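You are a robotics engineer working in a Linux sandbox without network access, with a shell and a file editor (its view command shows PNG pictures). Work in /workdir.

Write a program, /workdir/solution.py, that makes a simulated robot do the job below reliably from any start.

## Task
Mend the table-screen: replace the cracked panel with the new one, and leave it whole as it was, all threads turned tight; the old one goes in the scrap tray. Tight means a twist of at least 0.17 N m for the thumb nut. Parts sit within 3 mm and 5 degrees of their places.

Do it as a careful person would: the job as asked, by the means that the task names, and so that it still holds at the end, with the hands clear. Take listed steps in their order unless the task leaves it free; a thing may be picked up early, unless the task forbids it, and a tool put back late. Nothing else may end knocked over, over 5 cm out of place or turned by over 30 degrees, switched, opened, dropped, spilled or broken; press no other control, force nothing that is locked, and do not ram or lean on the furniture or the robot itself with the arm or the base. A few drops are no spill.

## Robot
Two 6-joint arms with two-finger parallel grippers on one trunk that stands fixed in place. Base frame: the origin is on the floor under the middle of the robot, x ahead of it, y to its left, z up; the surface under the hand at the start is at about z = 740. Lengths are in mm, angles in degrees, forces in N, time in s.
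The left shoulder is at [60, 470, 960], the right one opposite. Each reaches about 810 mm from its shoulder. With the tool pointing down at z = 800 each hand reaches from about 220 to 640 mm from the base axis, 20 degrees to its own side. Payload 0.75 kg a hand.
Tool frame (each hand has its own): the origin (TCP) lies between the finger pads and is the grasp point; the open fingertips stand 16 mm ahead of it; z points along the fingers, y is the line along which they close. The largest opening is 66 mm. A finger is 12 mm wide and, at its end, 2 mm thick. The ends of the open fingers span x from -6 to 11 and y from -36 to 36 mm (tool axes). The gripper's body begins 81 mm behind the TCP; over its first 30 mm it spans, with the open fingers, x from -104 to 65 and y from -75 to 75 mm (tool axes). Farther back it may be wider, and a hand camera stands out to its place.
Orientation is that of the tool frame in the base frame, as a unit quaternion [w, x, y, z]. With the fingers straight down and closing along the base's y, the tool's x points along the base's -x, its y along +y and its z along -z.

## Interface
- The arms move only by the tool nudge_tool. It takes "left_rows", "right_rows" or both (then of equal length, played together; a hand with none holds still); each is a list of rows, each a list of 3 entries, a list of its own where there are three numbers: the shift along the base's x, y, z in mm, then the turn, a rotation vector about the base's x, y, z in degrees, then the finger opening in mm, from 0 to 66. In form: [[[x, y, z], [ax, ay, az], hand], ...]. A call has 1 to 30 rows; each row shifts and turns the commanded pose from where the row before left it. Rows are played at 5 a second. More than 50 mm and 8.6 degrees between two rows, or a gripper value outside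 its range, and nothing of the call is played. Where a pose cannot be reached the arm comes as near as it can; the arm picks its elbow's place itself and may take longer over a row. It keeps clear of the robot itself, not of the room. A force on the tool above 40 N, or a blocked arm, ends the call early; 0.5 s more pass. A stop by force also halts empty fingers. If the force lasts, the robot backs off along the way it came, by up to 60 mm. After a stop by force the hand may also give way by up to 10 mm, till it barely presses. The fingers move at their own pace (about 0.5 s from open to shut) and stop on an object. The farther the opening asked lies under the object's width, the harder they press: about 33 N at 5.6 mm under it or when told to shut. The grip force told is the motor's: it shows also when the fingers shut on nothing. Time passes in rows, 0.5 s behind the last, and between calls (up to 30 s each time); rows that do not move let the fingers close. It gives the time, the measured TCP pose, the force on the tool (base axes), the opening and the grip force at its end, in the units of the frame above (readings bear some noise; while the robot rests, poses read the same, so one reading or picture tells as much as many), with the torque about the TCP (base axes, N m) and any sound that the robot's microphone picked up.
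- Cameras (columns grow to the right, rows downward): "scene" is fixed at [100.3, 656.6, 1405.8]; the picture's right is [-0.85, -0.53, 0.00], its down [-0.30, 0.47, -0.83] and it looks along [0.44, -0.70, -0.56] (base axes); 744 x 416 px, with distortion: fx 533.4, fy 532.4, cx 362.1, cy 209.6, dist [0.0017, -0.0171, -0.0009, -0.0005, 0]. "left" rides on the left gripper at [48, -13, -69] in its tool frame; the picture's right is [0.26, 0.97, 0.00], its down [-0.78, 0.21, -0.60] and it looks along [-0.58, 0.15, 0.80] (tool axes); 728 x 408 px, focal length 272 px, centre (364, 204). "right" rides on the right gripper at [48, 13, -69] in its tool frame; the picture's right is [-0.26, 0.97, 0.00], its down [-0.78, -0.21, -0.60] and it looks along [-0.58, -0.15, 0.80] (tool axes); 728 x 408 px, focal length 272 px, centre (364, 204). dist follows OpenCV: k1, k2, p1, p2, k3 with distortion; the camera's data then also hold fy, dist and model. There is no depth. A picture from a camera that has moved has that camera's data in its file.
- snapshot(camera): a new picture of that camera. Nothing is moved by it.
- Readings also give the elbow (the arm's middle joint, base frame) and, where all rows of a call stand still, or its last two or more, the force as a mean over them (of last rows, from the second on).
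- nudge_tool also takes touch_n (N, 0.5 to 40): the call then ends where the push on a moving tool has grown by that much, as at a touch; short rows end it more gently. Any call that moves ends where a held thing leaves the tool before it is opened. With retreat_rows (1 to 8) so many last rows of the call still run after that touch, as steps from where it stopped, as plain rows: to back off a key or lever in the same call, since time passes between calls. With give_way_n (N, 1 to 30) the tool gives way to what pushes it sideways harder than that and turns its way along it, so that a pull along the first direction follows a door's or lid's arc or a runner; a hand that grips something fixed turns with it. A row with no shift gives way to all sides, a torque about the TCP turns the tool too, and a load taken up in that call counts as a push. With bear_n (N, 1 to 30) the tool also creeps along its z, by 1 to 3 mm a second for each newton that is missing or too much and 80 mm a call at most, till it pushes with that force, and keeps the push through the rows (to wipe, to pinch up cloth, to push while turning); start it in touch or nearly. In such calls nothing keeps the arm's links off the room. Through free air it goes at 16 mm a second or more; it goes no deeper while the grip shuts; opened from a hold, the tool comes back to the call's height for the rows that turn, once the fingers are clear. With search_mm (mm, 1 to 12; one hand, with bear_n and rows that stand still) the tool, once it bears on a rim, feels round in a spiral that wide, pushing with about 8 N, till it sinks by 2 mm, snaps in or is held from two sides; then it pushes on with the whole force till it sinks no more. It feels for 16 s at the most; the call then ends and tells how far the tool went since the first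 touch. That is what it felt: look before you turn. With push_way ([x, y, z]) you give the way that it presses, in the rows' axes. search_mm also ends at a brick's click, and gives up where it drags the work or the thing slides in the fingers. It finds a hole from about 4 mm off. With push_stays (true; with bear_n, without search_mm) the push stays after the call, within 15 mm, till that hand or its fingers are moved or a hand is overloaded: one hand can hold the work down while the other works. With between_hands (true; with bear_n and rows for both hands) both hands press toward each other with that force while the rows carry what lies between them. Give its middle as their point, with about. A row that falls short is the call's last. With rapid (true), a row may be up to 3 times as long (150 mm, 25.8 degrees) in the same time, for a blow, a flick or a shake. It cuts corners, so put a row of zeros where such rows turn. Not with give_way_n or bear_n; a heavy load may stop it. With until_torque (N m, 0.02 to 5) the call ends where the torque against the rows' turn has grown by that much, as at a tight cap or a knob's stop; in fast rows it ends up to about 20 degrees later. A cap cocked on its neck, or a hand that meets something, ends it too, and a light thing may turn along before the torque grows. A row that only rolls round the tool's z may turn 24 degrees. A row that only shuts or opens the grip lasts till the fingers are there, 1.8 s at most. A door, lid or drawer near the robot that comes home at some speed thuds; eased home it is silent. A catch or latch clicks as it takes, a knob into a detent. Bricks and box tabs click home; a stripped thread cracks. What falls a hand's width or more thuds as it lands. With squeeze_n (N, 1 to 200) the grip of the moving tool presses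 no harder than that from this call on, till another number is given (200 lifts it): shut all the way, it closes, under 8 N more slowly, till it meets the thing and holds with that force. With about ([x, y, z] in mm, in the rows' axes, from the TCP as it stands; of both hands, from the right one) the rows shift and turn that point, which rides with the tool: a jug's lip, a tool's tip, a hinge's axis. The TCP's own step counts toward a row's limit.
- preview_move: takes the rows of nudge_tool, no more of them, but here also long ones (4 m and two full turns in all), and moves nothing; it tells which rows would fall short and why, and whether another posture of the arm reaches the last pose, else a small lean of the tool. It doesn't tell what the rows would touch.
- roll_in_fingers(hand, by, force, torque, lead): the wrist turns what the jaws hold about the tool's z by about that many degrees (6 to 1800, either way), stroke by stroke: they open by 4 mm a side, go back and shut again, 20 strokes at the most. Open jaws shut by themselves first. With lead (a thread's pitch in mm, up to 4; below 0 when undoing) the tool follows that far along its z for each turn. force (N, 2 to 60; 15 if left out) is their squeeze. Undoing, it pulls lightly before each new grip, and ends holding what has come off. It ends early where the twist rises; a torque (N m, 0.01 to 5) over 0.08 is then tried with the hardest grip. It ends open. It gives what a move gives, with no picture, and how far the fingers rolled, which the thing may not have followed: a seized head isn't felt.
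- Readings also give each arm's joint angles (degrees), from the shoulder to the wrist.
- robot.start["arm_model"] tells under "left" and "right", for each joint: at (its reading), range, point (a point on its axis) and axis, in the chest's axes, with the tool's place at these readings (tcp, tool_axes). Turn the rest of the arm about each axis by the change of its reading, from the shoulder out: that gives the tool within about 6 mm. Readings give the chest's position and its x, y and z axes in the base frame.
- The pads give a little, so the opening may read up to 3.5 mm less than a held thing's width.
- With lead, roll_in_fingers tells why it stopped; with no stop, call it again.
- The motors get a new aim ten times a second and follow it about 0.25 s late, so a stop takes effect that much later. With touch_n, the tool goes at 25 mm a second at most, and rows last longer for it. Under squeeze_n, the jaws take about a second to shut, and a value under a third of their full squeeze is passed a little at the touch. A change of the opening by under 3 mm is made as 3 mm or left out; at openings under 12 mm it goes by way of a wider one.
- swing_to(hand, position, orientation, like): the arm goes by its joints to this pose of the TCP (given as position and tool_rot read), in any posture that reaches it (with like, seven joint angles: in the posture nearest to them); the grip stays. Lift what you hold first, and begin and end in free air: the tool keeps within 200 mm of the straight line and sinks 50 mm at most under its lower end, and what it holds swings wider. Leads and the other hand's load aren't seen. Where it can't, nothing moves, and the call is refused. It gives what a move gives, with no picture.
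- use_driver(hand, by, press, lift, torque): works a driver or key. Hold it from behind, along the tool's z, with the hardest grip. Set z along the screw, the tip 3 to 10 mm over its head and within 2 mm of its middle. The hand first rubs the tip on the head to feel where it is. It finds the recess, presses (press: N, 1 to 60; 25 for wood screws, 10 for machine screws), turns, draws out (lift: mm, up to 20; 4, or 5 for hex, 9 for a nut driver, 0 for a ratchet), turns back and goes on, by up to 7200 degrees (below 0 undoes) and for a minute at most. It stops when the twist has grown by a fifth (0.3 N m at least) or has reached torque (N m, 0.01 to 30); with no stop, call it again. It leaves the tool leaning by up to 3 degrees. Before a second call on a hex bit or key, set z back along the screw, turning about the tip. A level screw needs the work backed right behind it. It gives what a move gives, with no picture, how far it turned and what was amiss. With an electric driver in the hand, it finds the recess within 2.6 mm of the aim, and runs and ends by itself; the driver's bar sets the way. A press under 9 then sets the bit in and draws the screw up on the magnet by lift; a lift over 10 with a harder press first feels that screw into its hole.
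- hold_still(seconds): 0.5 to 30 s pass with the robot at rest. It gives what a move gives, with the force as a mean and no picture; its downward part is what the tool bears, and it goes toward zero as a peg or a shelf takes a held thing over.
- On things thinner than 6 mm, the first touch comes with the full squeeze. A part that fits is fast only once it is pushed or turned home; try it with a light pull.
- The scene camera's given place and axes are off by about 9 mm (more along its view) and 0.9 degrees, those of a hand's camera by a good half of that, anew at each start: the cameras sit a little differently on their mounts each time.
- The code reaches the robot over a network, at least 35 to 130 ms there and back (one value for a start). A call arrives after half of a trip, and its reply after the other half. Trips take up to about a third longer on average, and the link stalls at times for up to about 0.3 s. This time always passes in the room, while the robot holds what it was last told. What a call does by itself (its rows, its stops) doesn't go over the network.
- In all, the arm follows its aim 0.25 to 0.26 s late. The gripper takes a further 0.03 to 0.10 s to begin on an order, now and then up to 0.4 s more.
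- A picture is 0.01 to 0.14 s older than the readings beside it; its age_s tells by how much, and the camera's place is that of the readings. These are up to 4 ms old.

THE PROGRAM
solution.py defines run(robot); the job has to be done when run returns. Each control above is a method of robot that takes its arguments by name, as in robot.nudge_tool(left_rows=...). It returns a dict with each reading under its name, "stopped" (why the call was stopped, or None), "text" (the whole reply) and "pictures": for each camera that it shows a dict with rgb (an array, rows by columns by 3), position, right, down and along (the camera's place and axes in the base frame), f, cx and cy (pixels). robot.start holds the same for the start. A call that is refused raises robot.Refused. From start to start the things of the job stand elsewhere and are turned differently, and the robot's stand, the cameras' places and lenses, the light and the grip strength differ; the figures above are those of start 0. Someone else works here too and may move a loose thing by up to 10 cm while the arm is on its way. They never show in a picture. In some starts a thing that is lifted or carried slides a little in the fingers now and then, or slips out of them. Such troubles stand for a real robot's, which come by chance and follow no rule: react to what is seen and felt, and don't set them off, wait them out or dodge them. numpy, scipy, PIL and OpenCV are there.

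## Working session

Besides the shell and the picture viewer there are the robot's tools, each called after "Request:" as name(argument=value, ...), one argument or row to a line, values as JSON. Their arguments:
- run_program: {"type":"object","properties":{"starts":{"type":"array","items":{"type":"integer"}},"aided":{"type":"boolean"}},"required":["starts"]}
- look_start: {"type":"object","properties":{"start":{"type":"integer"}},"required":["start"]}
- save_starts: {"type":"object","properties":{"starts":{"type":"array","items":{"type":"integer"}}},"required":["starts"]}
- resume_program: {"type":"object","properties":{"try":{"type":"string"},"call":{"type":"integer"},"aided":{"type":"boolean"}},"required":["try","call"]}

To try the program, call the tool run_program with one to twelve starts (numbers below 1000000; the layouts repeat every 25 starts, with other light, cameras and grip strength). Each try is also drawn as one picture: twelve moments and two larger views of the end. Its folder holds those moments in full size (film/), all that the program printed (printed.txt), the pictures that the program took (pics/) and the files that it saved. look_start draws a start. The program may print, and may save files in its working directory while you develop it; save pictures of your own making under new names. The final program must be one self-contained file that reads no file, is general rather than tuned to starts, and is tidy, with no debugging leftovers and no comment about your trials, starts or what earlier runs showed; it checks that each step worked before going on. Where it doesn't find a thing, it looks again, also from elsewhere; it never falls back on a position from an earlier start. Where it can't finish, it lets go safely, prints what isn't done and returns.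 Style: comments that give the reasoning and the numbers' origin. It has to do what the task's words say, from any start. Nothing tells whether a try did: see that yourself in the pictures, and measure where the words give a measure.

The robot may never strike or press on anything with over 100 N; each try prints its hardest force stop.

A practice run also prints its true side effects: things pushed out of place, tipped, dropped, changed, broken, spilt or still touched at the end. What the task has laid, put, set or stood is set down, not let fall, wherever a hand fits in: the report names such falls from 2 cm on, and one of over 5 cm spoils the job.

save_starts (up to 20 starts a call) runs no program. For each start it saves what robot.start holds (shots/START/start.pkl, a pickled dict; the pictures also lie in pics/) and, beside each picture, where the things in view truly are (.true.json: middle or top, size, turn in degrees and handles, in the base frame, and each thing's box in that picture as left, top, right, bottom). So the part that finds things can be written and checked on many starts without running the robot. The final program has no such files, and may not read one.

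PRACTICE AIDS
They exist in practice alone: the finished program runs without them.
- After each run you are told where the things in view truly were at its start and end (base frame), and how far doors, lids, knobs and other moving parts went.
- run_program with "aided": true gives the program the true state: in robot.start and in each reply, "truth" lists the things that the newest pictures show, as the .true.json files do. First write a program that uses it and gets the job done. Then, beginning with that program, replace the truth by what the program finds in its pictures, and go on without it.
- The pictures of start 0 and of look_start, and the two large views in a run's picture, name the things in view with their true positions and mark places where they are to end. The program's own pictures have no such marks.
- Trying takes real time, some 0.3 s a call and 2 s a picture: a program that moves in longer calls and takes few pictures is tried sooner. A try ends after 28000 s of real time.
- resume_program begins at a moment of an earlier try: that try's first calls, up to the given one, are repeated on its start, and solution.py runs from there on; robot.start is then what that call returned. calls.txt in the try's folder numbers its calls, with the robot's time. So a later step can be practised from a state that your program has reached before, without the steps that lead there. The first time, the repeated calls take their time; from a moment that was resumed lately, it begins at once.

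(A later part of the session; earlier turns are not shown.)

```bash
cd /workdir && cat src/c_camera.py src/d_arm.py
```

```text
# ---------------------------------------------------------------------------------------------
# Pictures
# ---------------------------------------------------------------------------------------------
# The three straight edges that a finger shows to its own hand's camera (outer, inner and tip),
# in tool axes for the finger on the +y side of a shut gripper. They were triangulated from
# pictures at several openings. Behind them: which side of each edge is the finger.
FINGER_EDGES = np.array([[[8.56, 2.21, 15], [16.71, 19.36, -25]],
                         [[-1.15, -0.14, 15], [-23.32, 6.07, -45]],
                         [[7.5, -0.04, 15.34], [-1.0, -0.21, 14.96]]])
FINGER_SIDES = np.array([1, -1, -1])
FINGER_HULLS = [np.array([[8.6, 2.2, 15.3], [8.6, 0, 15.3], [-1.2, -0.2, 15.3], [-1.2, 2.2, 15.3],
                          [-27, 7, -55], [17.5, 21, -29], [17.5, 4.5, -29], [-27, 33, -55]]),
                np.array([[17.5, 21, -29], [17.5, 4.5, -29], [-27, 7, -55], [24, 6, -42],
                          [24, 27, -42], [24, 6, -58], [24, 45, -52], [-27, 45, -62],
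                          [-27, 7, -75], [10, 7, -70]])]
TIP = 15.5  # the fingertips' way ahead of the TCP


def finger(points, side, opening):
    return (points + [0, opening / 2, 0]) * [1, side, 1]


def sample(image, pixels):
    return map_coordinates(image, [pixels[..., 1], pixels[..., 0]], order=1, mode="nearest")


def ramp(value, zero, one):
    return np.clip((value - zero) / (one - zero), 0, 1)


class Camera:
    """A hand's camera: its lens, and its mount (its pose in the tool frame)."""

    def __init__(self, picture, tool):
        axes = Rotation.from_matrix(np.c_[picture["right"], picture["down"], picture["along"]])
        self.told = inv(tool) @ pose(picture["position"], axes.as_matrix())
        self.mount = self.told
        self.f = picture["f"]
        self.centre = np.array([picture["cx"], picture["cy"]]) - 0.5
        self.size = np.array(picture["rgb"].shape[1::-1])

    def pixel(self, points):
        return points[..., :2] / np.maximum(points[..., 2:], 1.0) * self.f + self.centre

    def ray(self, pixels):
        return np.c_[(pixels - self.centre) / self.f, np.ones(len(pixels))]

    def slope(self, points, normals):
        """How far a point's image moves along the normal for a twist in the camera's frame."""
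        depth = points[:, 2:]
        pull = self.f / depth * np.c_[normals, -(normals * points[:, :2]).sum(1) / depth[:, 0]]
        return np.c_[np.cross(points, pull) * RAD, pull]

    def finger_mask(self, opening):
        mask = np.zeros(self.size[::-1], np.uint8)
        for side in (1, -1):
            for hull in FINGER_HULLS:
                points = apply(inv(self.mount), finger(hull, side, opening))
                points[:, 2] = np.maximum(points[:, 2], 6)
                cv2.fillConvexPoly(mask, cv2.convexHull(np.int32(self.pixel(points))), 1)
        return cv2.dilate(mask, cv2.getStructuringElement(cv2.MORPH_ELLIPSE, (9, 9)))

    def _finger_points(self, mount, opening):
        """Points on the fingers' edges (camera frame), with the image normals that point out."""
        points, normals = [], []
        for side in (1, -1):
            for edge, inside, count in zip(FINGER_EDGES, FINGER_SIDES, (30, 30, 8)):
                a, b = apply(inv(mount), finger(edge, side, opening))
                along = self.pixel(b) - self.pixel(a)
                points.append(a + (b - a) * np.linspace(0.06, 0.9, count)[:, None])
                normals.append(np.tile(along[::-1] * [1, -1] * inside * side / norm(along), (count, 1)))
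        return np.concatenate(points), np.concatenate(normals)

    def calibrate(self, shots):
        """Find the true mount from pictures (rgb, opening) of the hand's own open fingers."""
        greys = [(cv2.GaussianBlur(rgb.astype(np.float32).mean(2), (0, 0), 0.6), opening)
                 for rgb, opening in shots]
        # The mount is off by some 5 mm, most along the view: first try all shifts to 3 times that.
        across = np.arange(-11, 11.1, 1.0)
        shifts = np.stack(np.meshgrid(across, across, np.arange(-18, 18.1, 2)), -1).reshape(-1, 3)
        score = 0
        for grey, opening in greys:
            points, normals = (part[::3] for part in self._finger_points(self.told, opening))
            dark = np.minimum(cv2.GaussianBlur(grey, (0, 0), 1), 110)
            at = self.pixel(points - shifts[:, None])
            score = score + (sample(dark, at + 3 * normals) - sample(dark, at - 3 * normals)).sum(1)
        off = np.r_[0, 0, 0, shifts[score.argmax()]]
        prior = np.diag(1 / np.array([0.35, 0.35, 0.35, 4, 4, 6]) ** 2)
        for reach in (6, 4, 3, 2, 2, 2):
            hessian, gradient, misses = prior.copy(), prior @ off, []
            for grey, opening in greys:
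                points, normals = self._finger_points(twisted(self.told, off), opening)
                steps = np.arange(-reach - 2, reach + 2.1, 0.25)
                profile = sample(grey, self.pixel(points)[:, None] + steps[:, None] * normals[:, None])
                rise = np.gradient(profile, axis=1) * 4
                peak = rise[:, 8:-8].argmax(1) + 8
                rows, window = np.arange(len(points))[:, None], peak[:, None] + np.arange(-5, 6)
                top = rise[rows, window]
                weight = np.maximum(top - 0.4 * top[:, 5:6], 0) + 1e-9
                miss = (weight * steps[window]).sum(1) / weight.sum(1)
                good = (top[:, 5] > 8) & (profile[rows[:, 0], peak - 8] < 95)
                slope = self.slope(points, normals)
                trust = good / (0.4 ** 2 + (2 * miss / reach) ** 2 * 0.64)
                hessian += slope.T @ (slope * trust[:, None])
                gradient += slope.T @ (trust * miss)
                misses.append(np.where(good, np.abs(miss), 9))
            off = off - np.linalg.solve(hessian, gradient)
        self.mount = twisted(self.told, off)
        return np.mean(np.concatenate(misses) < 0.6)


class Shot:
    """One picture, with how much each pixel looks like each paint (0 to 1)."""

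    def __init__(self, camera, rgb, opening):
        self.camera = camera
        self.rgb = rgb.astype(np.float32)
        self.mask = camera.finger_mask(opening)
        soft = cv2.GaussianBlur(self.rgb, (0, 0), 0.8) + 6
        # The fingers are a neutral grey in every picture, so they give the camera's colour cast.
        grey = soft[(cv2.erode(self.mask, np.ones((25, 25), np.uint8)) > 0) & (soft.mean(2) < 95)]
        cast = np.median(grey, 0) if len(grey) else np.full(3, 48.0)
        # Measured as (log green/red, log green/blue) against that grey: green paint (0.19, 0.31),
        # brass (-0.21, 0.71), table (-0.16, 0.32), paper (0, 0), panel from (0, 0.12) in the
        # light to (-0.09, 0.3) in the shade, and its petals (-0.4, 0).
        a = np.log(soft[..., 1] / soft[..., 0] * cast[0] / cast[1])
        b = np.log(soft[..., 1] / soft[..., 2] * cast[2] / cast[1])
        light = soft[..., 1] / cast[1]
        plain = ramp(a, -0.125, -0.085) * ramp(b, 0.45, 0.36)
        petal = ramp(b - a / 2, 0.33, 0.27) * ramp(a, -0.5, -0.44)
        cream = (np.maximum(plain, petal) * ramp(a, 0.13, 0.06) * ramp(b - a / 3, 0.04, 0.08)
                 * ramp(light, 1.4, 2.0))
        # The panel's top edge is often overexposed to white. So is paper, but that is wide.
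        white = np.float32(ramp(soft.min(2), 185, 215))
        white -= 0.45 * cv2.morphologyEx(white, cv2.MORPH_OPEN, np.ones((21, 21), np.uint8))
        # Where the lamp is mirrored in a nut, its top shades from bright yellow into white.
        brass = np.float32(ramp(a + b, 0.2, 0.32) * ramp(a, 0.08, 0.01))
        bright = np.float32(ramp((soft / soft.max((0, 1)))[..., :2].min(2), 0.78, 0.86))
        glare = cv2.erode(np.minimum(brass, bright), np.ones((3, 3), np.uint8))
        for _ in range(45):
            glare = np.minimum(cv2.dilate(glare, np.ones((3, 3), np.uint8)), bright)
        self.paint = {
            GREEN: ramp(np.minimum(a, b), 0.06, 0.15),
            CREAM: np.maximum(cream, white),
            BRASS: np.maximum(brass, glare),
            BLACK: ramp(np.hypot(a, b) - 0.1 * ramp(light, 2.0, 1.5), 0.22, 0.12) * ramp(light, 2.6, 2.0),
            WOOD: (ramp(a, -0.05, -0.1) * ramp(a, -0.36, -0.3) * ramp(b, 0.14, 0.2)
                   * ramp(b, 0.58, 0.5))}

    def free(self, pixels, border=4):
        """Which pixels lie in the picture and aren't behind the hand's own fingers."""
        inside = ((pixels > border) & (pixels < self.camera.size - 1 - border)).all(-1)
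        at = np.int32(np.where(inside[..., None], pixels + 0.5, 0))
        return inside & (self.mask[at[..., 1], at[..., 0]] == 0)

    def find_edges(self, outline, reach):
        """For each outline point, the way (pixels, outward) to its paint's edge, and if found."""
        steps = np.arange(-reach - 2.5, reach + 2.6, 0.5)
        line = outline.pixels[:, None] + steps[:, None] * outline.normals[:, None]
        along = outline.normals[:, None, ::-1] * [-1, 1]
        colour = sum(np.stack([sample(self.rgb[..., c], line + k * along) for c in range(3)], -1)
                     for k in (-1, 0, 1)) / 3
        like = np.zeros(line.shape[:2])
        for paint in np.unique(outline.paint):
            these = outline.paint == paint
            like[these] = sample(self.paint[paint], line[these])
        # The paint says which edge is meant; the colour's half-way point says where it lies.
        drop = (like[:, :-10] + like[:, 2:-8] - like[:, 8:-2] - like[:, 10:]) / 2 * outline.sign[:, None]
        # Paper behind a panel, or the shadow of a nut, passes for its paint: there any edge may do.
        pale = np.isin(outline.paint, (CREAM, BRASS))[:, None]
        drop = np.maximum(drop, 0.4 * pale * (np.minimum(like[:, :-10], like[:, 2:-8]) > 0.5))
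        change = norm(colour[:, 2:] - colour[:, :-2], axis=2)[:, 4:-4]
        steps = steps[5:-5]
        best = (np.clip(drop, 0, 1) ** 2 * np.sqrt(change) * np.exp(-(steps / reach) ** 2 / 4)).argmax(1)
        rows = np.arange(len(best))
        window = colour[rows[:, None], best[:, None] + np.arange(11)]
        contrast = window[:, -2:].mean(1) - window[:, :2].mean(1)
        rise = np.diff((window * contrast[:, None]).sum(2), axis=1)
        weight = np.maximum(rise - 0.35 * rise.max(1, keepdims=True), 0) + 1e-9
        way = steps[best] + (weight * (np.arange(10) - 4.5) / 2).sum(1) / weight.sum(1)
        return way, (drop[rows, best] > 0.35) & (norm(contrast, axis=1) > 12)


def first_hit(solids, rays):
    """Depth and index of the first solid (prism, pose in the camera's frame) on each ray."""
    depth, index = np.full(len(rays), np.inf), np.full(len(rays), -1)
    for k, (prism, frame) in enumerate(solids):
        normals = prism.normals @ frame[:3, :3].T
        facing = rays @ normals.T
        facing[np.abs(facing) < 1e-9] = 1e-9
        cut = (prism.levels + normals @ frame[:3, 3]) / facing
        enter = np.where(facing < 0, cut, 0).max(1)
        hit = (enter > 0) & (enter < np.where(facing > 0, cut, np.inf).min(1)) & (enter < depth)
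        depth[hit], index[hit] = enter[hit], k
    return depth, index


class Outline:
    """The points of some solids' outlines at which a change of paint ought to be seen."""

    def __init__(self, shot, solids, wanted):
        camera, rows = shot.camera, [np.zeros((0, 7))]
        for k in wanted:
            prism, frame = solids[k]
            front = prism.levels + prism.normals @ frame[:3, :3].T @ frame[:3, 3] < 0
            rim = front[prism.faces[:, 0]] != front[prism.faces[:, 1]]
            points, steps = apply(frame, prism.points[rim]), prism.steps[rim] @ frame[:3, :3].T
            plane = np.cross(points, steps)
            plane *= -np.sign(plane @ apply(frame, prism.middle))[:, None]
            length = norm(camera.pixel(points + steps) - camera.pixel(points), axis=1)
            rows.append(np.c_[points, plane[:, :2] / (norm(plane[:, :2], axis=1)[:, None] + 1e-9),
                              prism.trust * np.minimum(1, length / 5), np.full(len(points), k)])
        rows = np.concatenate(rows)
        rows = rows[(rows[:, 2] > 20) & (rows[:, 5] > 0.03) & shot.free(camera.pixel(rows[:, :3]))]
        pixels, normals, solid = camera.pixel(rows[:, :3]), rows[:, 3:5], rows[:, 6].astype(int)
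        paints = np.array([prism.paint for prism, _ in solids] + [NOTHING])
        (_, inner), (_, edge), (beyond, outer), (_, farther) = (
            first_hit(solids, camera.ray(pixels + way * normals)) for way in (-3, -0.3, 0.5, 3))
        own, other = paints[solid], paints[outer]
        keep = ((edge == solid) & (paints[inner] == own) & (other != own) & (other != OTHER)
                & (paints[farther] == other) & (beyond > rows[:, 2] - 2.5))
        self.points, self.pixels, self.normals = rows[keep, :3], pixels[keep], normals[keep]
        self.weight, self.solid = rows[keep, 5], solid[keep]
        # Green is the surest paint, so an edge against green is sought as the start of green.
        self.paint = np.where(other == GREEN, GREEN, own)[keep]
        self.sign = np.where(other == GREEN, -1, 1)[keep]


# ---------------------------------------------------------------------------------------------
# Arms
# ---------------------------------------------------------------------------------------------
JOINTS = [0, 1, 3, 4, 5, 6]  # of the seven that are read; the third is fixed
# From shoulder to wrist is 606 mm with the elbow straight. The last 13 mm take 24 degrees of
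# the elbow, where the arm is no longer to be steered finely.
REACH = 593.0


class Friction:
    """How far each joint stops short of its aim: a sag by its load, and friction against its way.

    The lag is the sum of five terms, each with a factor that a Kalman filter learns: the load,
    the way, the way times the load, and two more that hold only near the present posture.
    """
    HALF = np.array([0.17, 0.75, 0.4, 0.2, 0.2, 0.22])  # usual friction, in degrees of lag

    def __init__(self):
        self.factors = np.zeros((6, 5))
        self.factors[:, 1] = self.HALF
        self.factors[1:3, 0] = 0.6
        self.cov = np.array([np.diag(np.square(half * np.array([1, 0.4, 0.3, 0.3, 0.1]))) for half in self.HALF])

    @staticmethod
    def terms(load, way):
        return np.c_[load, way, way * np.abs(load), np.ones(6), way]

    def lag(self, load, way):
        return (self.terms(load, way) * self.factors).sum(1)

    def forget(self, travel):
        """What holds near one posture fades over some 20 degrees of travel."""
        kept = np.exp(-travel / 20)
        fade = np.array([1, 1, 1, kept, kept])
        self.factors *= fade
        self.cov *= np.outer(fade, fade)
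        self.cov += (1.01 - kept ** 2) * self.HALF[:, None, None] ** 2 * np.diag([0, 0, 0, 0.2, 0.1]) ** 2

    def learn(self, load, way, lag, moved):
        terms = self.terms(load, way)
        miss = np.clip(lag - self.lag(load, way), -1, 1)
        for j in np.flatnonzero(way):
            if abs(moved[j]) < 0.01:
                miss[j] += 0.15 * way[j] * self.HALF[j]  # it has not moved: the friction is still higher
            gain = self.cov[j] @ terms[j] / (terms[j] @ self.cov[j] @ terms[j] + 0.1 ** 2)
            self.factors[j] += gain * miss[j]
            self.cov[j] -= np.outer(gain, terms[j] @ self.cov[j])


class Arm:
    """One arm. Joint readings are off by constant offsets, which the Scene learns from pictures.

    Each joint also stops short of its aim by its friction, up to a degree (8 mm at the hand).
    The arm keeps track of its aim and of that lag both ways, and aims beyond by just as much.
    """

    def __init__(self, robot, name):
        start = robot.start
        model = start["arm_model"][name]
        chest = pose(start["chest position"], np.array(start["chest axes"]).T)
        self.robot, self.name = robot, name
        self.side = 1 if name == "left" else -1
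        self.axes = np.array(model["axis"])[JOINTS] @ chest[:3, :3].T
        self.axes /= norm(self.axes, axis=1)[:, None]
        self.pivots = apply(chest, np.array(model["point"])[JOINTS])
        self.at = np.array(model["at"])[JOINTS]
        self.limits = np.array(model["range"])[JOINTS]
        self.rest = chest @ pose(model["tcp"], Rotation.from_matrix(np.array(model["tool_axes"]).T).as_matrix())
        self.shoulder = self.pivots[1]
        self.hand_length = norm(self.rest[:3, 3] - self.pivots[4])
        self.spin = np.sign(self.axes[5] @ self.rest[:3, 2])  # the last joint's way about the tool's z
        self.offsets = np.zeros(6)
        self.slack = np.eye(4)  # what the offsets leave unexplained at this posture
        self.travel = 0.0       # joint travel since the last picture
        self.read(start)
        self.camera = Camera(start["pictures"][name], self.forward(self.q)[0])
        self.opening = 66.0
        self.friction = Friction()
        self.aim, self.command = self.q.copy(), self.forward(self.q)[0]

    # -- geometry --

    def forward(self, q):
        """The tool's pose at these joint angles, and its twist for a degree of each joint."""
        frame, axes, pivots = np.eye(4), [], []
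        for axis, pivot, spin in zip(self.axes, self.pivots, turn(self.axes * (q - self.at)[:, None])):
            axes.append(frame[:3, :3] @ axis)
            pivots.append(frame[:3, :3] @ pivot + frame[:3, 3])
            frame = frame @ pose(pivot - spin @ pivot, spin)
        tool = frame @ self.rest
        return tool, np.r_[np.array(axes).T, np.cross(axes, tool[:3, 3] - np.array(pivots)).T * RAD]

    def stretch(self, tool):
        return norm(tool[:3, 3] - self.hand_length * tool[:3, 2] - self.shoulder)

    def solve(self, tool, seed):
        """The joint angles nearest to the seed that give this pose, or None."""
        if self.stretch(tool) > REACH + 10:
            return None
        q = np.array(seed, float)
        scale = np.array([4, 4, 4, 1, 1, 1.0])
        for _ in range(60):
            now, slopes = self.forward(q)
            miss = between(now, tool) * scale
            if norm(miss) < 0.01:
                return q
            slopes = slopes * scale[:, None]
            step = np.linalg.solve(slopes.T @ slopes + 0.01 * np.eye(6), slopes.T @ miss)
            q += step * min(1, 15 / np.abs(step).max())
        return None

    def posture(self, tool, seed=None):
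        """Joint readings that put the tool truly there, clear of the joints' limits, or None."""
        if seed is None:
            # Elbow up and wrist bent down, with the waist turned to the wrist.
            wrist = tool[:3, 3] - self.hand_length * tool[:3, 2] - self.shoulder
            waist = np.degrees(np.arctan2(wrist[1], wrist[0])) * self.axes[0, 2]
            seed = [waist, 20, 70, 0, 80, 0]
            seed[5] = np.clip(between(self.forward(seed)[0], tool)[:3] @ tool[:3, 2] * self.spin, -150, 150)
        q = self.solve(tool @ inv(self.slack), seed + self.offsets)
        if q is None:
            return None
        q -= self.offsets
        if abs(q[5]) > 180:
            q[5] = wrap(q[5])
        inside = (q > self.limits[:, 0] + 2).all() and (q < self.limits[:, 1] - 2).all()
        return q if inside else None

    def tool_at(self, q):
        return self.forward(q + self.offsets)[0] @ self.slack

    def world(self):
        return self.tool_at(self.q)

    def read(self, reply):
        def get(key):
            return np.array(reply[self.name + "_" + key], float)
        # Angles are told to 0.1 degree, the place to 0.1 mm: together they are finer than either.
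        told = pose(get("position"), Rotation.from_quat(np.roll(get("tool_rot"), -1)).as_matrix())
        q = get("joint angles")[JOINTS]
        tool, slopes = self.forward(q)
        weight = np.array([0.25, 0.25, 0.25, 0.1, 0.1, 0.1])
        q += np.linalg.solve(slopes.T @ (slopes * weight[:, None]) + np.eye(6),
                             slopes.T @ (weight * between(tool, told)))
        if hasattr(self, "q"):
            self.travel += norm((q - self.q) * [1, 1, 1, 1, 1, 0.3])
        self.q = q
        self.width, self.squeeze = float(get("grip_width")), float(get("grasp_force"))
        self.twist = float(get("torque") @ told[:3, 2])

    # -- motion --

    def loads(self, q):
        """Gravity's torque on each joint, as a share of about the most that it can be."""
        tool, slopes = self.forward(q)
        sink = slopes[5] / RAD + np.cross(slopes[:3].T, -0.6 * self.hand_length * tool[:3, 2])[:, 2]
        return sink / [530, 530, 300, 80, 80, 80]

    def row_to(self, aim, opening):
        """The row that takes the command to this aim. The robot rounds shifts to 0.1 mm."""
        step = between(self.command, self.forward(aim)[0])
        shift, spin = np.round(step[3:], 1), np.round(step[:3], 2)
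        self.command = pose(self.command[:3, 3] + shift, turn(spin) @ self.command[:3, :3])
        self.aim, self.opening = np.array(aim), opening
        return [shift.tolist(), spin.tolist(), float(opening)]

    def send(self, aims, opening=None, **options):
        """Play joint aims, one a row. Returns why the robot stopped early, or None."""
        opening = self.opening if opening is None else opening
        aims = [part for last, aim in zip([self.aim] + aims, aims) for part in self.split(last, aim)]
        for k in range(0, len(aims), 30):
            rows = [self.row_to(aim, opening) for aim in aims[k:k + 30]]
            reply = self.robot.nudge_tool(**{self.name + "_rows": rows}, **options)
            self.read(reply)
            if reply["stopped"]:
                # After a stop the robot takes the pose that it measures as its command.
                self.aim, self.command = self.q.copy(), self.forward(self.q)[0]
                return reply["stopped"]
        return None

    def swing(self, q):
        """Go to these joint readings by swing_to, which makes the robot's aim known."""
        told = self.forward(q)[0]
        quaternion = np.roll(Rotation.from_matrix(told[:3, :3]).as_quat(), 1)
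        self.read(self.robot.swing_to(hand=self.name, position=told[:3, 3].tolist(),
                                      orientation=quaternion.tolist(), like=np.insert(q, 2, 0).tolist()))
        self.aim, self.command = np.array(q), told

    def follow(self, path, learn=True, ease=True):
        """Go through these joint readings, one a row. Then ease the joints, or else keep pushing."""
        before = self.q.copy()
        steps = np.diff([before] + list(path), axis=0)
        # A joint that has under 0.04 degrees to go (0.3 mm at the hand) is left alone.
        live = np.abs(np.array(path) - before).max(0) > 0.04
        way, aims = np.zeros(6), []
        for k, q in enumerate(path):
            ahead = steps[k:k + 2].sum(0)
            way = np.where(live & (np.abs(ahead) > 0.003), np.sign(ahead), way)
            lag = self.friction.lag(self.loads(q), way)
            if k == 0 and len(path) > 1:
                aims.append(before + lag)  # the first row only takes up the friction
            aims.append(q + lag)
        pull, load = aims[-1], self.loads(path[-1])
        aims += [pull, path[-1] + self.friction.lag(load, 0 * way) if ease else pull]
        stopped = self.send(aims)
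        if stopped or np.abs(self.q - path[-1]).max() > 6:
            raise Trouble(f"the {self.name} arm was stopped: {stopped or 'it fell short'}")
        self.friction.forget(norm(self.q - before))
        if learn:
            self.friction.learn(load, way, pull - self.q, self.q - before)

    def split(self, start, aim):
        """Aims that lead on to this one by steps within a row's 50 mm and 8.6 degrees."""
        step = between(self.forward(start)[0], self.forward(aim)[0])
        only_rolls = norm((aim - start)[:5]) < 1e-6
        if norm(step[:3]) < (23.5 if only_rolls else 8.5) and norm(step[3:]) < 49:
            return [aim]
        middle = (start + aim) / 2
        return self.split(start, middle) + self.split(middle, aim)

    @staticmethod
    def paced(count):
        """Fractions of the way for so many full rows, with a gentle start and end."""
        pace = np.array([1.0] if count <= 1 else [0.5] + [1.0] * (count - 1) + [0.5, 0.2])
        return np.cumsum(pace) / pace.sum()

    def trace(self, tools, **manner):
        """Take the tool through these poses, one a row."""
        path = [self.q]
        for tool in tools:
            path.append(self.posture(tool, path[-1]))
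            if path[-1] is None or np.abs(path[-1] - path[-2]).max() > 60:
                raise Trouble(f"the {self.name} arm can't reach {np.round(tool[:3, 3])}")
        self.follow(path[1:], **manner)

    def line(self, goal, speed=100.0, **manner):
        """Move the tool in a straight line (speed in mm/s)."""
        here = self.world()
        step = between(here, goal)
        count = int(np.ceil(5 * max(norm(step[3:]) / speed, norm(step[:3]) / 30)))
        self.trace([pose(here[:3, 3] + part * step[3:], turn(part * step[:3]) @ here[:3, :3])
                    for part in self.paced(count)], **manner)

    def joint_path(self, start, stop, speed=200.0):
        """Rows from one posture to another by the joints, which keeps them inside their limits."""
        here = self.tool_at(start)
        step = between(here, self.tool_at(stop))
        rows = max(5 * norm(step[3:]) / speed, norm(step[:3]) / 7.5, np.abs(stop - start).max() / 7.5)
        path = []
        for part in self.paced(int(np.ceil(rows))):
            q = start + (stop - start) * part
            # Where the hand doesn't turn, it is mostly close to something, and goes straight.
            straight = None if norm(step[:3]) > 1 else self.posture(shifted(here, part * step[3:]), q)
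            path.append(q if straight is None else straight)
        return path

    def settle(self, goal, within=0.8, tries=3):
        """Correct till the tool is at the goal. Returns how far off it stays.

        A small move ends about 1 mm from its aim, by chance, so it is simply made again.
        """
        for k in range(tries + 1):
            miss = between(self.world(), goal)
            off = max(norm(miss[3:] * [1, 1, 0.6]), 1.2 * norm(miss[:3]))
            if off < within or k == tries:
                return off
            self.line(goal, 30)

    def relax(self, opening=None):
        """Stop pushing: aim the joints at just where they are."""
        self.send([self.q + self.friction.lag(self.loads(self.q), np.zeros(6))], opening)

    def grip(self, opening, force=None):
        self.send([self.aim], opening, **({} if force is None else {"squeeze_n": force}))

    def roll(self, to, step=23.0, **options):
        """Turn the last joint alone, so that friction holds the rest of the arm where it is."""
        start, by = self.aim.copy(), to - self.aim[5]
        count = max(1, int(np.ceil(abs(by) / step)))
        return self.send([start + [0, 0, 0, 0, 0, by * (k + 1) / count] for k in range(count)], **options)
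```

```bash
cd /workdir && cat src/e_scene.py
```

```text
# ---------------------------------------------------------------------------------------------
# What is where: one Kalman filter over both arms' errors and the poses of all things
# ---------------------------------------------------------------------------------------------
# How far the joints' readings are off (the wrist's most), and what a constant offset leaves
# unexplained at the tool from one posture to the next. Both were measured with the cameras.
OFFSET_DOUBT = [1.5, 1.2, 1.5, 3.5, 3.0, 3.5]
SLACK_DOUBT = [0.3, 0.3, 0.25, 0.9, 0.9, 0.9]
# Things that are in place show 0.7 to 1.0 of their outline, misplaced ones under 0.5. A nut on the
# table may show less, as its shadow has its colour, but nothing else there could pass for it.
SURE, SURE_OF_NUT = 0.6, 0.45


def on_table(shift, yaw):
    """Doubt about a thing that stands upright on the table."""
    return [0.1, 0.1, yaw, shift, shift, 0.3]


class Thing:
    """A rigid thing. Its pose is kept in the frame of what bears it: table, hand or stand."""

    def __init__(self, name, shape, rest=None, yaws=range(0, 180, 9)):
        self.name, self.shape = name, shape
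        self.rest = np.eye(4) if rest is None else rest  # its pose on the table, but for place and turn
        self.yaws = yaws                                 # the turns that look different
        corners = np.concatenate([prism.corners for prism in shape])
        self.middle = (corners.min(0) + corners.max(0)) / 2
        self.breadth = np.ptp(corners, axis=0)[:2].min() / 2
        self.parent, self.pose = None, None

    def world(self):
        return self.pose if self.parent is None else self.parent.world() @ self.pose

    def placed(self):
        return self.pose is not None and (not isinstance(self.parent, Thing) or self.parent.placed())

    def root(self):
        """The thing that rests on the table or in a hand and bears this one, or this one itself."""
        return self.parent.root() if isinstance(self.parent, Thing) else self

    def rides_on(self, other):
        return other in (self, self.parent) or (isinstance(self.parent, Thing) and self.parent.rides_on(other))


class Scene:
    def __init__(self, robot, arms, things):
        self.robot, self.arms, self.things = robot, arms, things
        self.slot = {arm: 12 * k for k, arm in enumerate(arms)}
        self.slot.update({thing: 12 * len(arms) + 6 * k for k, thing in enumerate(things)})
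        self.cov = np.diag(np.square((OFFSET_DOUBT + SLACK_DOUBT) * len(arms) + [1.0] * 6 * len(things)))
        self.random = np.random.default_rng(0)
        self.cells = np.stack(np.meshgrid(np.arange(150, 700, 10.0), np.arange(-700, 800, 10.0), TABLE,
                                          indexing="ij"), -1)[:, :, 0]
        self.bare = np.zeros(self.cells.shape[:2], np.float32)  # where bare table has been seen

    def group(self, thing):
        """The thing, and all that rides on it."""
        return [thing] + [other for other in self.things if other is not thing and other.rides_on(thing)]

    def put(self, thing, parent, where, doubt):
        """Start a thing's pose anew, in its parent's frame."""
        block = slice(self.slot[thing], self.slot[thing] + 6)
        self.cov[block], self.cov[:, block] = 0, 0
        thing.parent, thing.pose = parent, where
        self.loosen(thing, doubt)

    def hand_over(self, thing, parent, doubt):
        where = thing.world()
        self.put(thing, parent, where if parent is None else inv(parent.world()) @ where, doubt)

    def loosen(self, thing, doubt):
        """A thing may have moved by about so much, in its own axes."""
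        block = slice(self.slot[thing], self.slot[thing] + 6)
        self.cov[block, block] += np.diag(np.square(doubt))

    def age(self):
        """The farther an arm has moved, the less its last picture says about its slack."""
        for arm in self.arms:
            kept = np.exp(-arm.travel / 40)
            block = slice(self.slot[arm] + 6, self.slot[arm] + 12)
            self.cov[block] *= kept
            self.cov[:, block] *= kept
            self.cov[block, block] += (1 - kept ** 2) * np.diag(np.square(SLACK_DOUBT))
            arm.slack = twisted(np.eye(4), kept * between(np.eye(4), arm.slack))
            arm.travel = 0.0

    def sway(self, frame):
        """The twist (base frame) of an arm's tool or a thing for each entry of the state."""
        if frame is None:
            return np.zeros((6, len(self.cov)))
        at, where = self.slot[frame], frame.world()
        if isinstance(frame, Thing):
            out = self.sway(frame.parent)
            out[:, at:at + 6] = carry(where)
        else:
            out = self.sway(None)
            tool, slopes = frame.forward(frame.q + frame.offsets)
            out[:, at:at + 6] = carry(pose(tool[:3, 3])) @ slopes
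            out[:, at + 6:at + 12] = carry(where)
        return out

    def state(self):
        return ([(arm.offsets, arm.slack) for arm in self.arms], [thing.pose for thing in self.things])

    def set_state(self, state, change):
        for arm, (offsets, slack) in zip(self.arms, state[0]):
            at = self.slot[arm]
            arm.offsets, arm.slack = offsets + change[at:at + 6], twisted(slack, change[at + 6:at + 12])
        for thing, where in zip(self.things, state[1]):
            at = self.slot[thing]
            thing.pose = None if where is None else twisted(where, change[at:at + 6])

    def shoot(self, arm):
        picture = self.robot.snapshot(camera=arm.name)["pictures"][arm.name]
        return Shot(arm.camera, picture["rgb"], arm.width)

    def outline(self, arm, shot, things):
        """The outline of these things in the picture, and for each of its points the thing."""
        eye = inv(arm.world() @ arm.camera.mount)
        owners, solids = [], []
        for thing in self.things:
            if thing.placed() and thing.shape[0].paint != NOTHING:
                frame = eye @ thing.world()
                owners += [thing] * len(thing.shape)
                solids += [(prism, frame) for prism in thing.shape]
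        wanted = [k for k, thing in enumerate(owners) if thing in things and solids[k][0].trust]
        for other in self.arms:
            if other is not arm:
                solids += [(prism, eye @ other.world()) for prism in gripper_shape(round(other.width))]
        outline = Outline(shot, solids, wanted)
        return outline, np.array([things.index(owners[k]) for k in outline.solid], int)

    def relative(self, arm, thing):
        """The thing's twist as the arm's camera sees it, for each entry of the state."""
        return carry(inv(arm.world() @ arm.camera.mount)) @ (self.sway(thing) - self.sway(arm))

    def seek(self, arm, shot, thing, things, near):
        """The change of state that lays a thing's outline best on its paint, within the doubt."""
        outline, _ = self.outline(arm, shot, [other for other in things if other.rides_on(thing)])
        if len(outline.points) < 5:
            return np.zeros(len(self.cov))
        pick = np.linspace(0, len(outline.points) - 1, min(120, len(outline.points))).astype(int)
        points, normals, paints = outline.points[pick], outline.normals[pick], outline.paint[pick]
        weight = (outline.sign * outline.weight)[pick] / outline.weight[pick].sum()
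        middle = pose(points.mean(0))
        view = carry(inv(middle)) @ self.relative(arm, thing)
        doubt = view @ self.cov @ view.T + 1e-6 * np.eye(6)
        slope = arm.camera.slope(points, normals) @ carry(middle)
        best, spread = np.zeros(6), 1.5 * doubt
        if near:
            # The thing lies on its paint already; just its depth and its turn are still open.
            spread = inv(inv(spread) + np.diag(1 / np.array([8, 8, 8, 12, 12, 30.0]) ** 2))
        for _ in range(6):
            # Candidates are drawn closer and closer round the best, on less and less blur.
            blur = np.sqrt(np.mean(((slope @ spread) * slope).sum(1)))
            if blur < 1.2:
                break
            twists = self.random.multivariate_normal(best, spread, 2500)
            moved = np.einsum("kij,nj->kni", turn(twists[:, :3]), points - middle[:3, 3])
            pixels = arm.camera.pixel(moved + middle[:3, 3] + twists[:, None, 3:])
            score = -0.004 * ((twists @ inv(doubt)) * twists).sum(1)
            width = np.clip(blur / 6, 1.0, 4.0)
            for paint in np.unique(paints):
                soft, these = cv2.GaussianBlur(shot.paint[paint], (0, 0), width), paints == paint
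                at, way = pixels[:, these], (1.5 + width) * normals[these]
                score += (sample(soft, at - way) - sample(soft, at + way)) * shot.free(at, 0) @ weight[these]
            top = twists[np.argsort(-score)[:25]]
            best, spread = top[:3].mean(0), 0.7 * np.cov(top.T) + 0.05 * spread
        return self.cov @ view.T @ np.linalg.solve(doubt, best)

    def fit(self, arm, shot, things, near=False):
        """Fit the things' outlines to a picture. If it doesn't bear them out, nothing is changed."""
        self.age()
        start, change = self.state(), np.zeros(len(self.cov))
        for thing in things:
            if not any(thing is not other and thing.rides_on(other) for other in things):
                change += self.seek(arm, shot, thing, things, near)
                self.set_state(start, change)
        known = inv(self.cov)
        for reach in (6, 4, 2.5, 2, 2):
            outline, owner = self.outline(arm, shot, things)
            if not len(owner):
                break
            way, found = shot.find_edges(outline, reach)
            slope = arm.camera.slope(outline.points, outline.normals)
            rows = np.zeros((len(way), len(change)))
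            for k, thing in enumerate(things):
                rows[owner == k] = slope[owner == k] @ self.relative(arm, thing)
            step = np.zeros(len(change))
            for _ in range(3):
                # Edges are found to 0.2 px, but errors of the shapes are common to many points,
                # so each counts as 0.7 px; and points far off the fit count less and less.
                miss = way - rows @ step
                trust = found * outline.weight / 0.7 ** 2 / (1 + (3 * miss / reach) ** 2)
                gained = rows.T @ (rows * trust[:, None])
                step = np.linalg.solve(known + gained, rows.T @ (trust * way) - known @ change)
            change += step
            self.set_state(start, change)
        self.shares = {thing: 0.0 for thing in things}
        self.seen = {thing: 0.0 for thing in things}
        share = 0.0
        if len(owner):
            borne = outline.weight * found * (np.abs(way - rows @ step) < 1.2)
            # Less than about 25 px of outline says too little to call a thing found.
            for k, thing in enumerate(things):
                self.seen[thing] = outline.weight[owner == k].sum()
                self.shares[thing] = borne[owner == k].sum() / max(self.seen[thing], 5)
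            share = borne.sum() / max(outline.weight.sum(), 5)
        self.surprise = np.sqrt(change @ known @ change)
        fits = share > (SURE_OF_NUT if all(thing.shape[0].paint == BRASS for thing in things) else SURE)
        if fits:
            self.cov = inv(known + gained)
            self.cov = (self.cov + self.cov.T) / 2
        else:
            self.set_state(start, 0 * change)
        self.share = share
        return fits

    def look(self, arm, *things):
        """Take a picture and fit these things, with all that rides on them. True if they fit."""
        self.shot = self.shoot(arm)
        return self.fit(arm, self.shot, [other for thing in things for other in self.group(thing)])

    def covered(self, arm, shot, things):
        """The pixels behind the hand's own fingers, the other gripper or one of these things."""
        eye, mask = inv(arm.world() @ arm.camera.mount), shot.mask.copy()
        for prism, frame in self.solids(things, [other for other in self.arms if other is not arm]):
            points = apply(eye @ frame, np.r_[prism.corners, prism.points])
            points = points[points[:, 2] > 15]
            if len(points) > 2:
                cv2.fillConvexPoly(mask, cv2.convexHull(np.int32(arm.camera.pixel(points))), 1)
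        return cv2.dilate(mask, np.ones((5, 5), np.uint8))

    def note_table(self, arm, shot):
        """Enter into the map where the picture shows bare table, and where something else."""
        points = apply(inv(arm.world() @ arm.camera.mount), self.cells)
        pixels = arm.camera.pixel(points)
        seen = shot.free(pixels) & (points[..., 2] > 20) & (norm(points, axis=2) < 650)
        seen &= sample(self.covered(arm, shot, self.things), pixels) == 0
        # The median wipes out specks of paint, which are up to 8 mm wide.
        wood = cv2.medianBlur(np.uint8(255 * shot.paint[WOOD]), 13) / 255
        self.bare[seen] = sample(wood, pixels)[seen]

    def guess(self, arm, shot, thing, places):
        """Try a thing at all these places on the table: where do its paints agree best?

        Gives the pose, the area that agrees (pixels) and the share of it that is in view there.
        """
        eye = inv(arm.world() @ arm.camera.mount)
        places = places[np.abs(arm.camera.pixel(apply(eye, places)) / arm.camera.size - 0.5).max(1) < 0.6]
        places = places[places[:, 0] > TABLE_FRONT + thing.breadth]
        if not len(places):
            return None, 0.0, 0.0
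        before = thing.parent, thing.pose
        thing.parent, thing.pose = None, thing.rest
        group = self.group(thing)
        patches = [(prism.paint, *prism.patches(self.random), frame)
                   for prism, frame in self.solids(group) if prism.trust]
        thing.parent, thing.pose = before
        points = np.concatenate([apply(frame, at) for _, at, _, frame in patches])
        areas = np.concatenate([area @ frame[:3, :3].T for _, _, area, frame in patches])
        paints = np.concatenate([[paint] * len(at) for paint, at, _, _ in patches])
        # A pixel counts for its own paint, and against where it has none of the group's paints.
        alien = 1 - np.max([shot.paint[paint] for paint in set(paints)], 0)
        free = 1 - self.covered(arm, shot, [])
        free[[0, -1]], free[:, [0, -1]] = 0, 0
        open_to_it = free * (1 - self.covered(arm, shot, [other for other in self.things if other not in group]))
        maps = np.zeros((OTHER,) + free.shape, np.float32)
        for paint in set(paints):
            maps[paint] = cv2.GaussianBlur(shot.paint[paint] - alien, (0, 0), 2) * open_to_it
        if points[:, 2].max() < 35:
            # Round a low thing its paint has to end, or else any wide dark patch would do as the tray.
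            angles = np.arange(40) * 9 * RAD
            ring = np.c_[np.cos(angles), np.sin(angles), 0 * angles]
            ring *= (np.abs(points).max(0) * 1.2 + 8) / np.abs(ring).max(1, keepdims=True)
            points, paints = np.r_[points, ring], np.r_[paints, [NOTHING] * len(ring)]
            areas = np.r_[areas, np.tile(UP * np.maximum(areas[:, 2], 0).sum() / len(ring), (len(ring), 1))]
            maps[NOTHING] = cv2.GaussianBlur(alien - 1, (0, 0), 2) * free
        origins, best = apply(eye, places), (None, 0.0, 0.0)
        for yaw in thing.yaws:
            axes = eye[:3, :3] @ turn(UP * yaw)
            at = np.float32(origins[:, None] + points @ axes.T)
            size = np.maximum(-(at * (areas @ axes.T)).sum(2), 0) / np.maximum(at[..., 2], 50) ** 3
            column, row = np.int32(np.clip(arm.camera.pixel(at) + 0.5, 0, arm.camera.size - 1)).T
            scores = (maps[paints[:, None], row, column] * size.T).sum(0) * arm.camera.f ** 2
            k = scores.argmax()
            if scores[k] > best[1]:
                best = (upright(*places[k], yaw) @ thing.rest, scores[k],
                        np.average(free[row[:, k], column[:, k]], weights=size[k] * (paints != NOTHING)))
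        return best

    def confirm(self, arm, shot, thing, where):
        """Fit a thing that was guessed to rest there on the table. True if it does."""
        before = thing.parent, thing.pose, self.cov.copy()
        self.put(thing, None, where, [0.01] * 6)
        block = slice(self.slot[thing], self.slot[thing] + 6)
        axes = carry(pose(axes=where[:3, :3].T))
        self.cov[block, block] += axes @ np.diag(np.square(on_table(30, 10))) @ axes.T
        if self.fit(arm, shot, self.group(thing), near=True):
            return True
        thing.parent, thing.pose, self.cov = before
        return False

    def solids(self, things, arms=()):
        """All prisms of these things and grippers, each with its pose."""
        out = [(prism, thing.world()) for thing in things if thing.placed() for prism in thing.shape]
        return out + [(prism, arm.world()) for arm in arms for prism in gripper_shape(round(arm.width))]


def clearance(moving, fixed, enough=40.0):
    """About the least gap between two sets of solids; below 0 where they meet."""
    least = enough
    if not fixed:
        return least
    middles = np.array([apply(frame, prism.middle) for prism, frame in fixed])
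    radii = np.array([prism.radius for prism, _ in fixed])
    for prism, frame in moving:
        apart = norm(middles - apply(frame, prism.middle), axis=1) - radii - prism.radius
        for k in np.flatnonzero(apart < least):
            other, other_frame = fixed[k]
            relative = inv(other_frame) @ frame
            # One face of the other prism with all corners well beyond it settles the matter.
            if (apply(relative, prism.corners) @ other.normals.T - other.levels).min(0).max() < least:
                least = min(least, other.gap(apply(relative, prism.points)).min(),
                            prism.gap(apply(inv(relative), other.points)).min())
    return least
```

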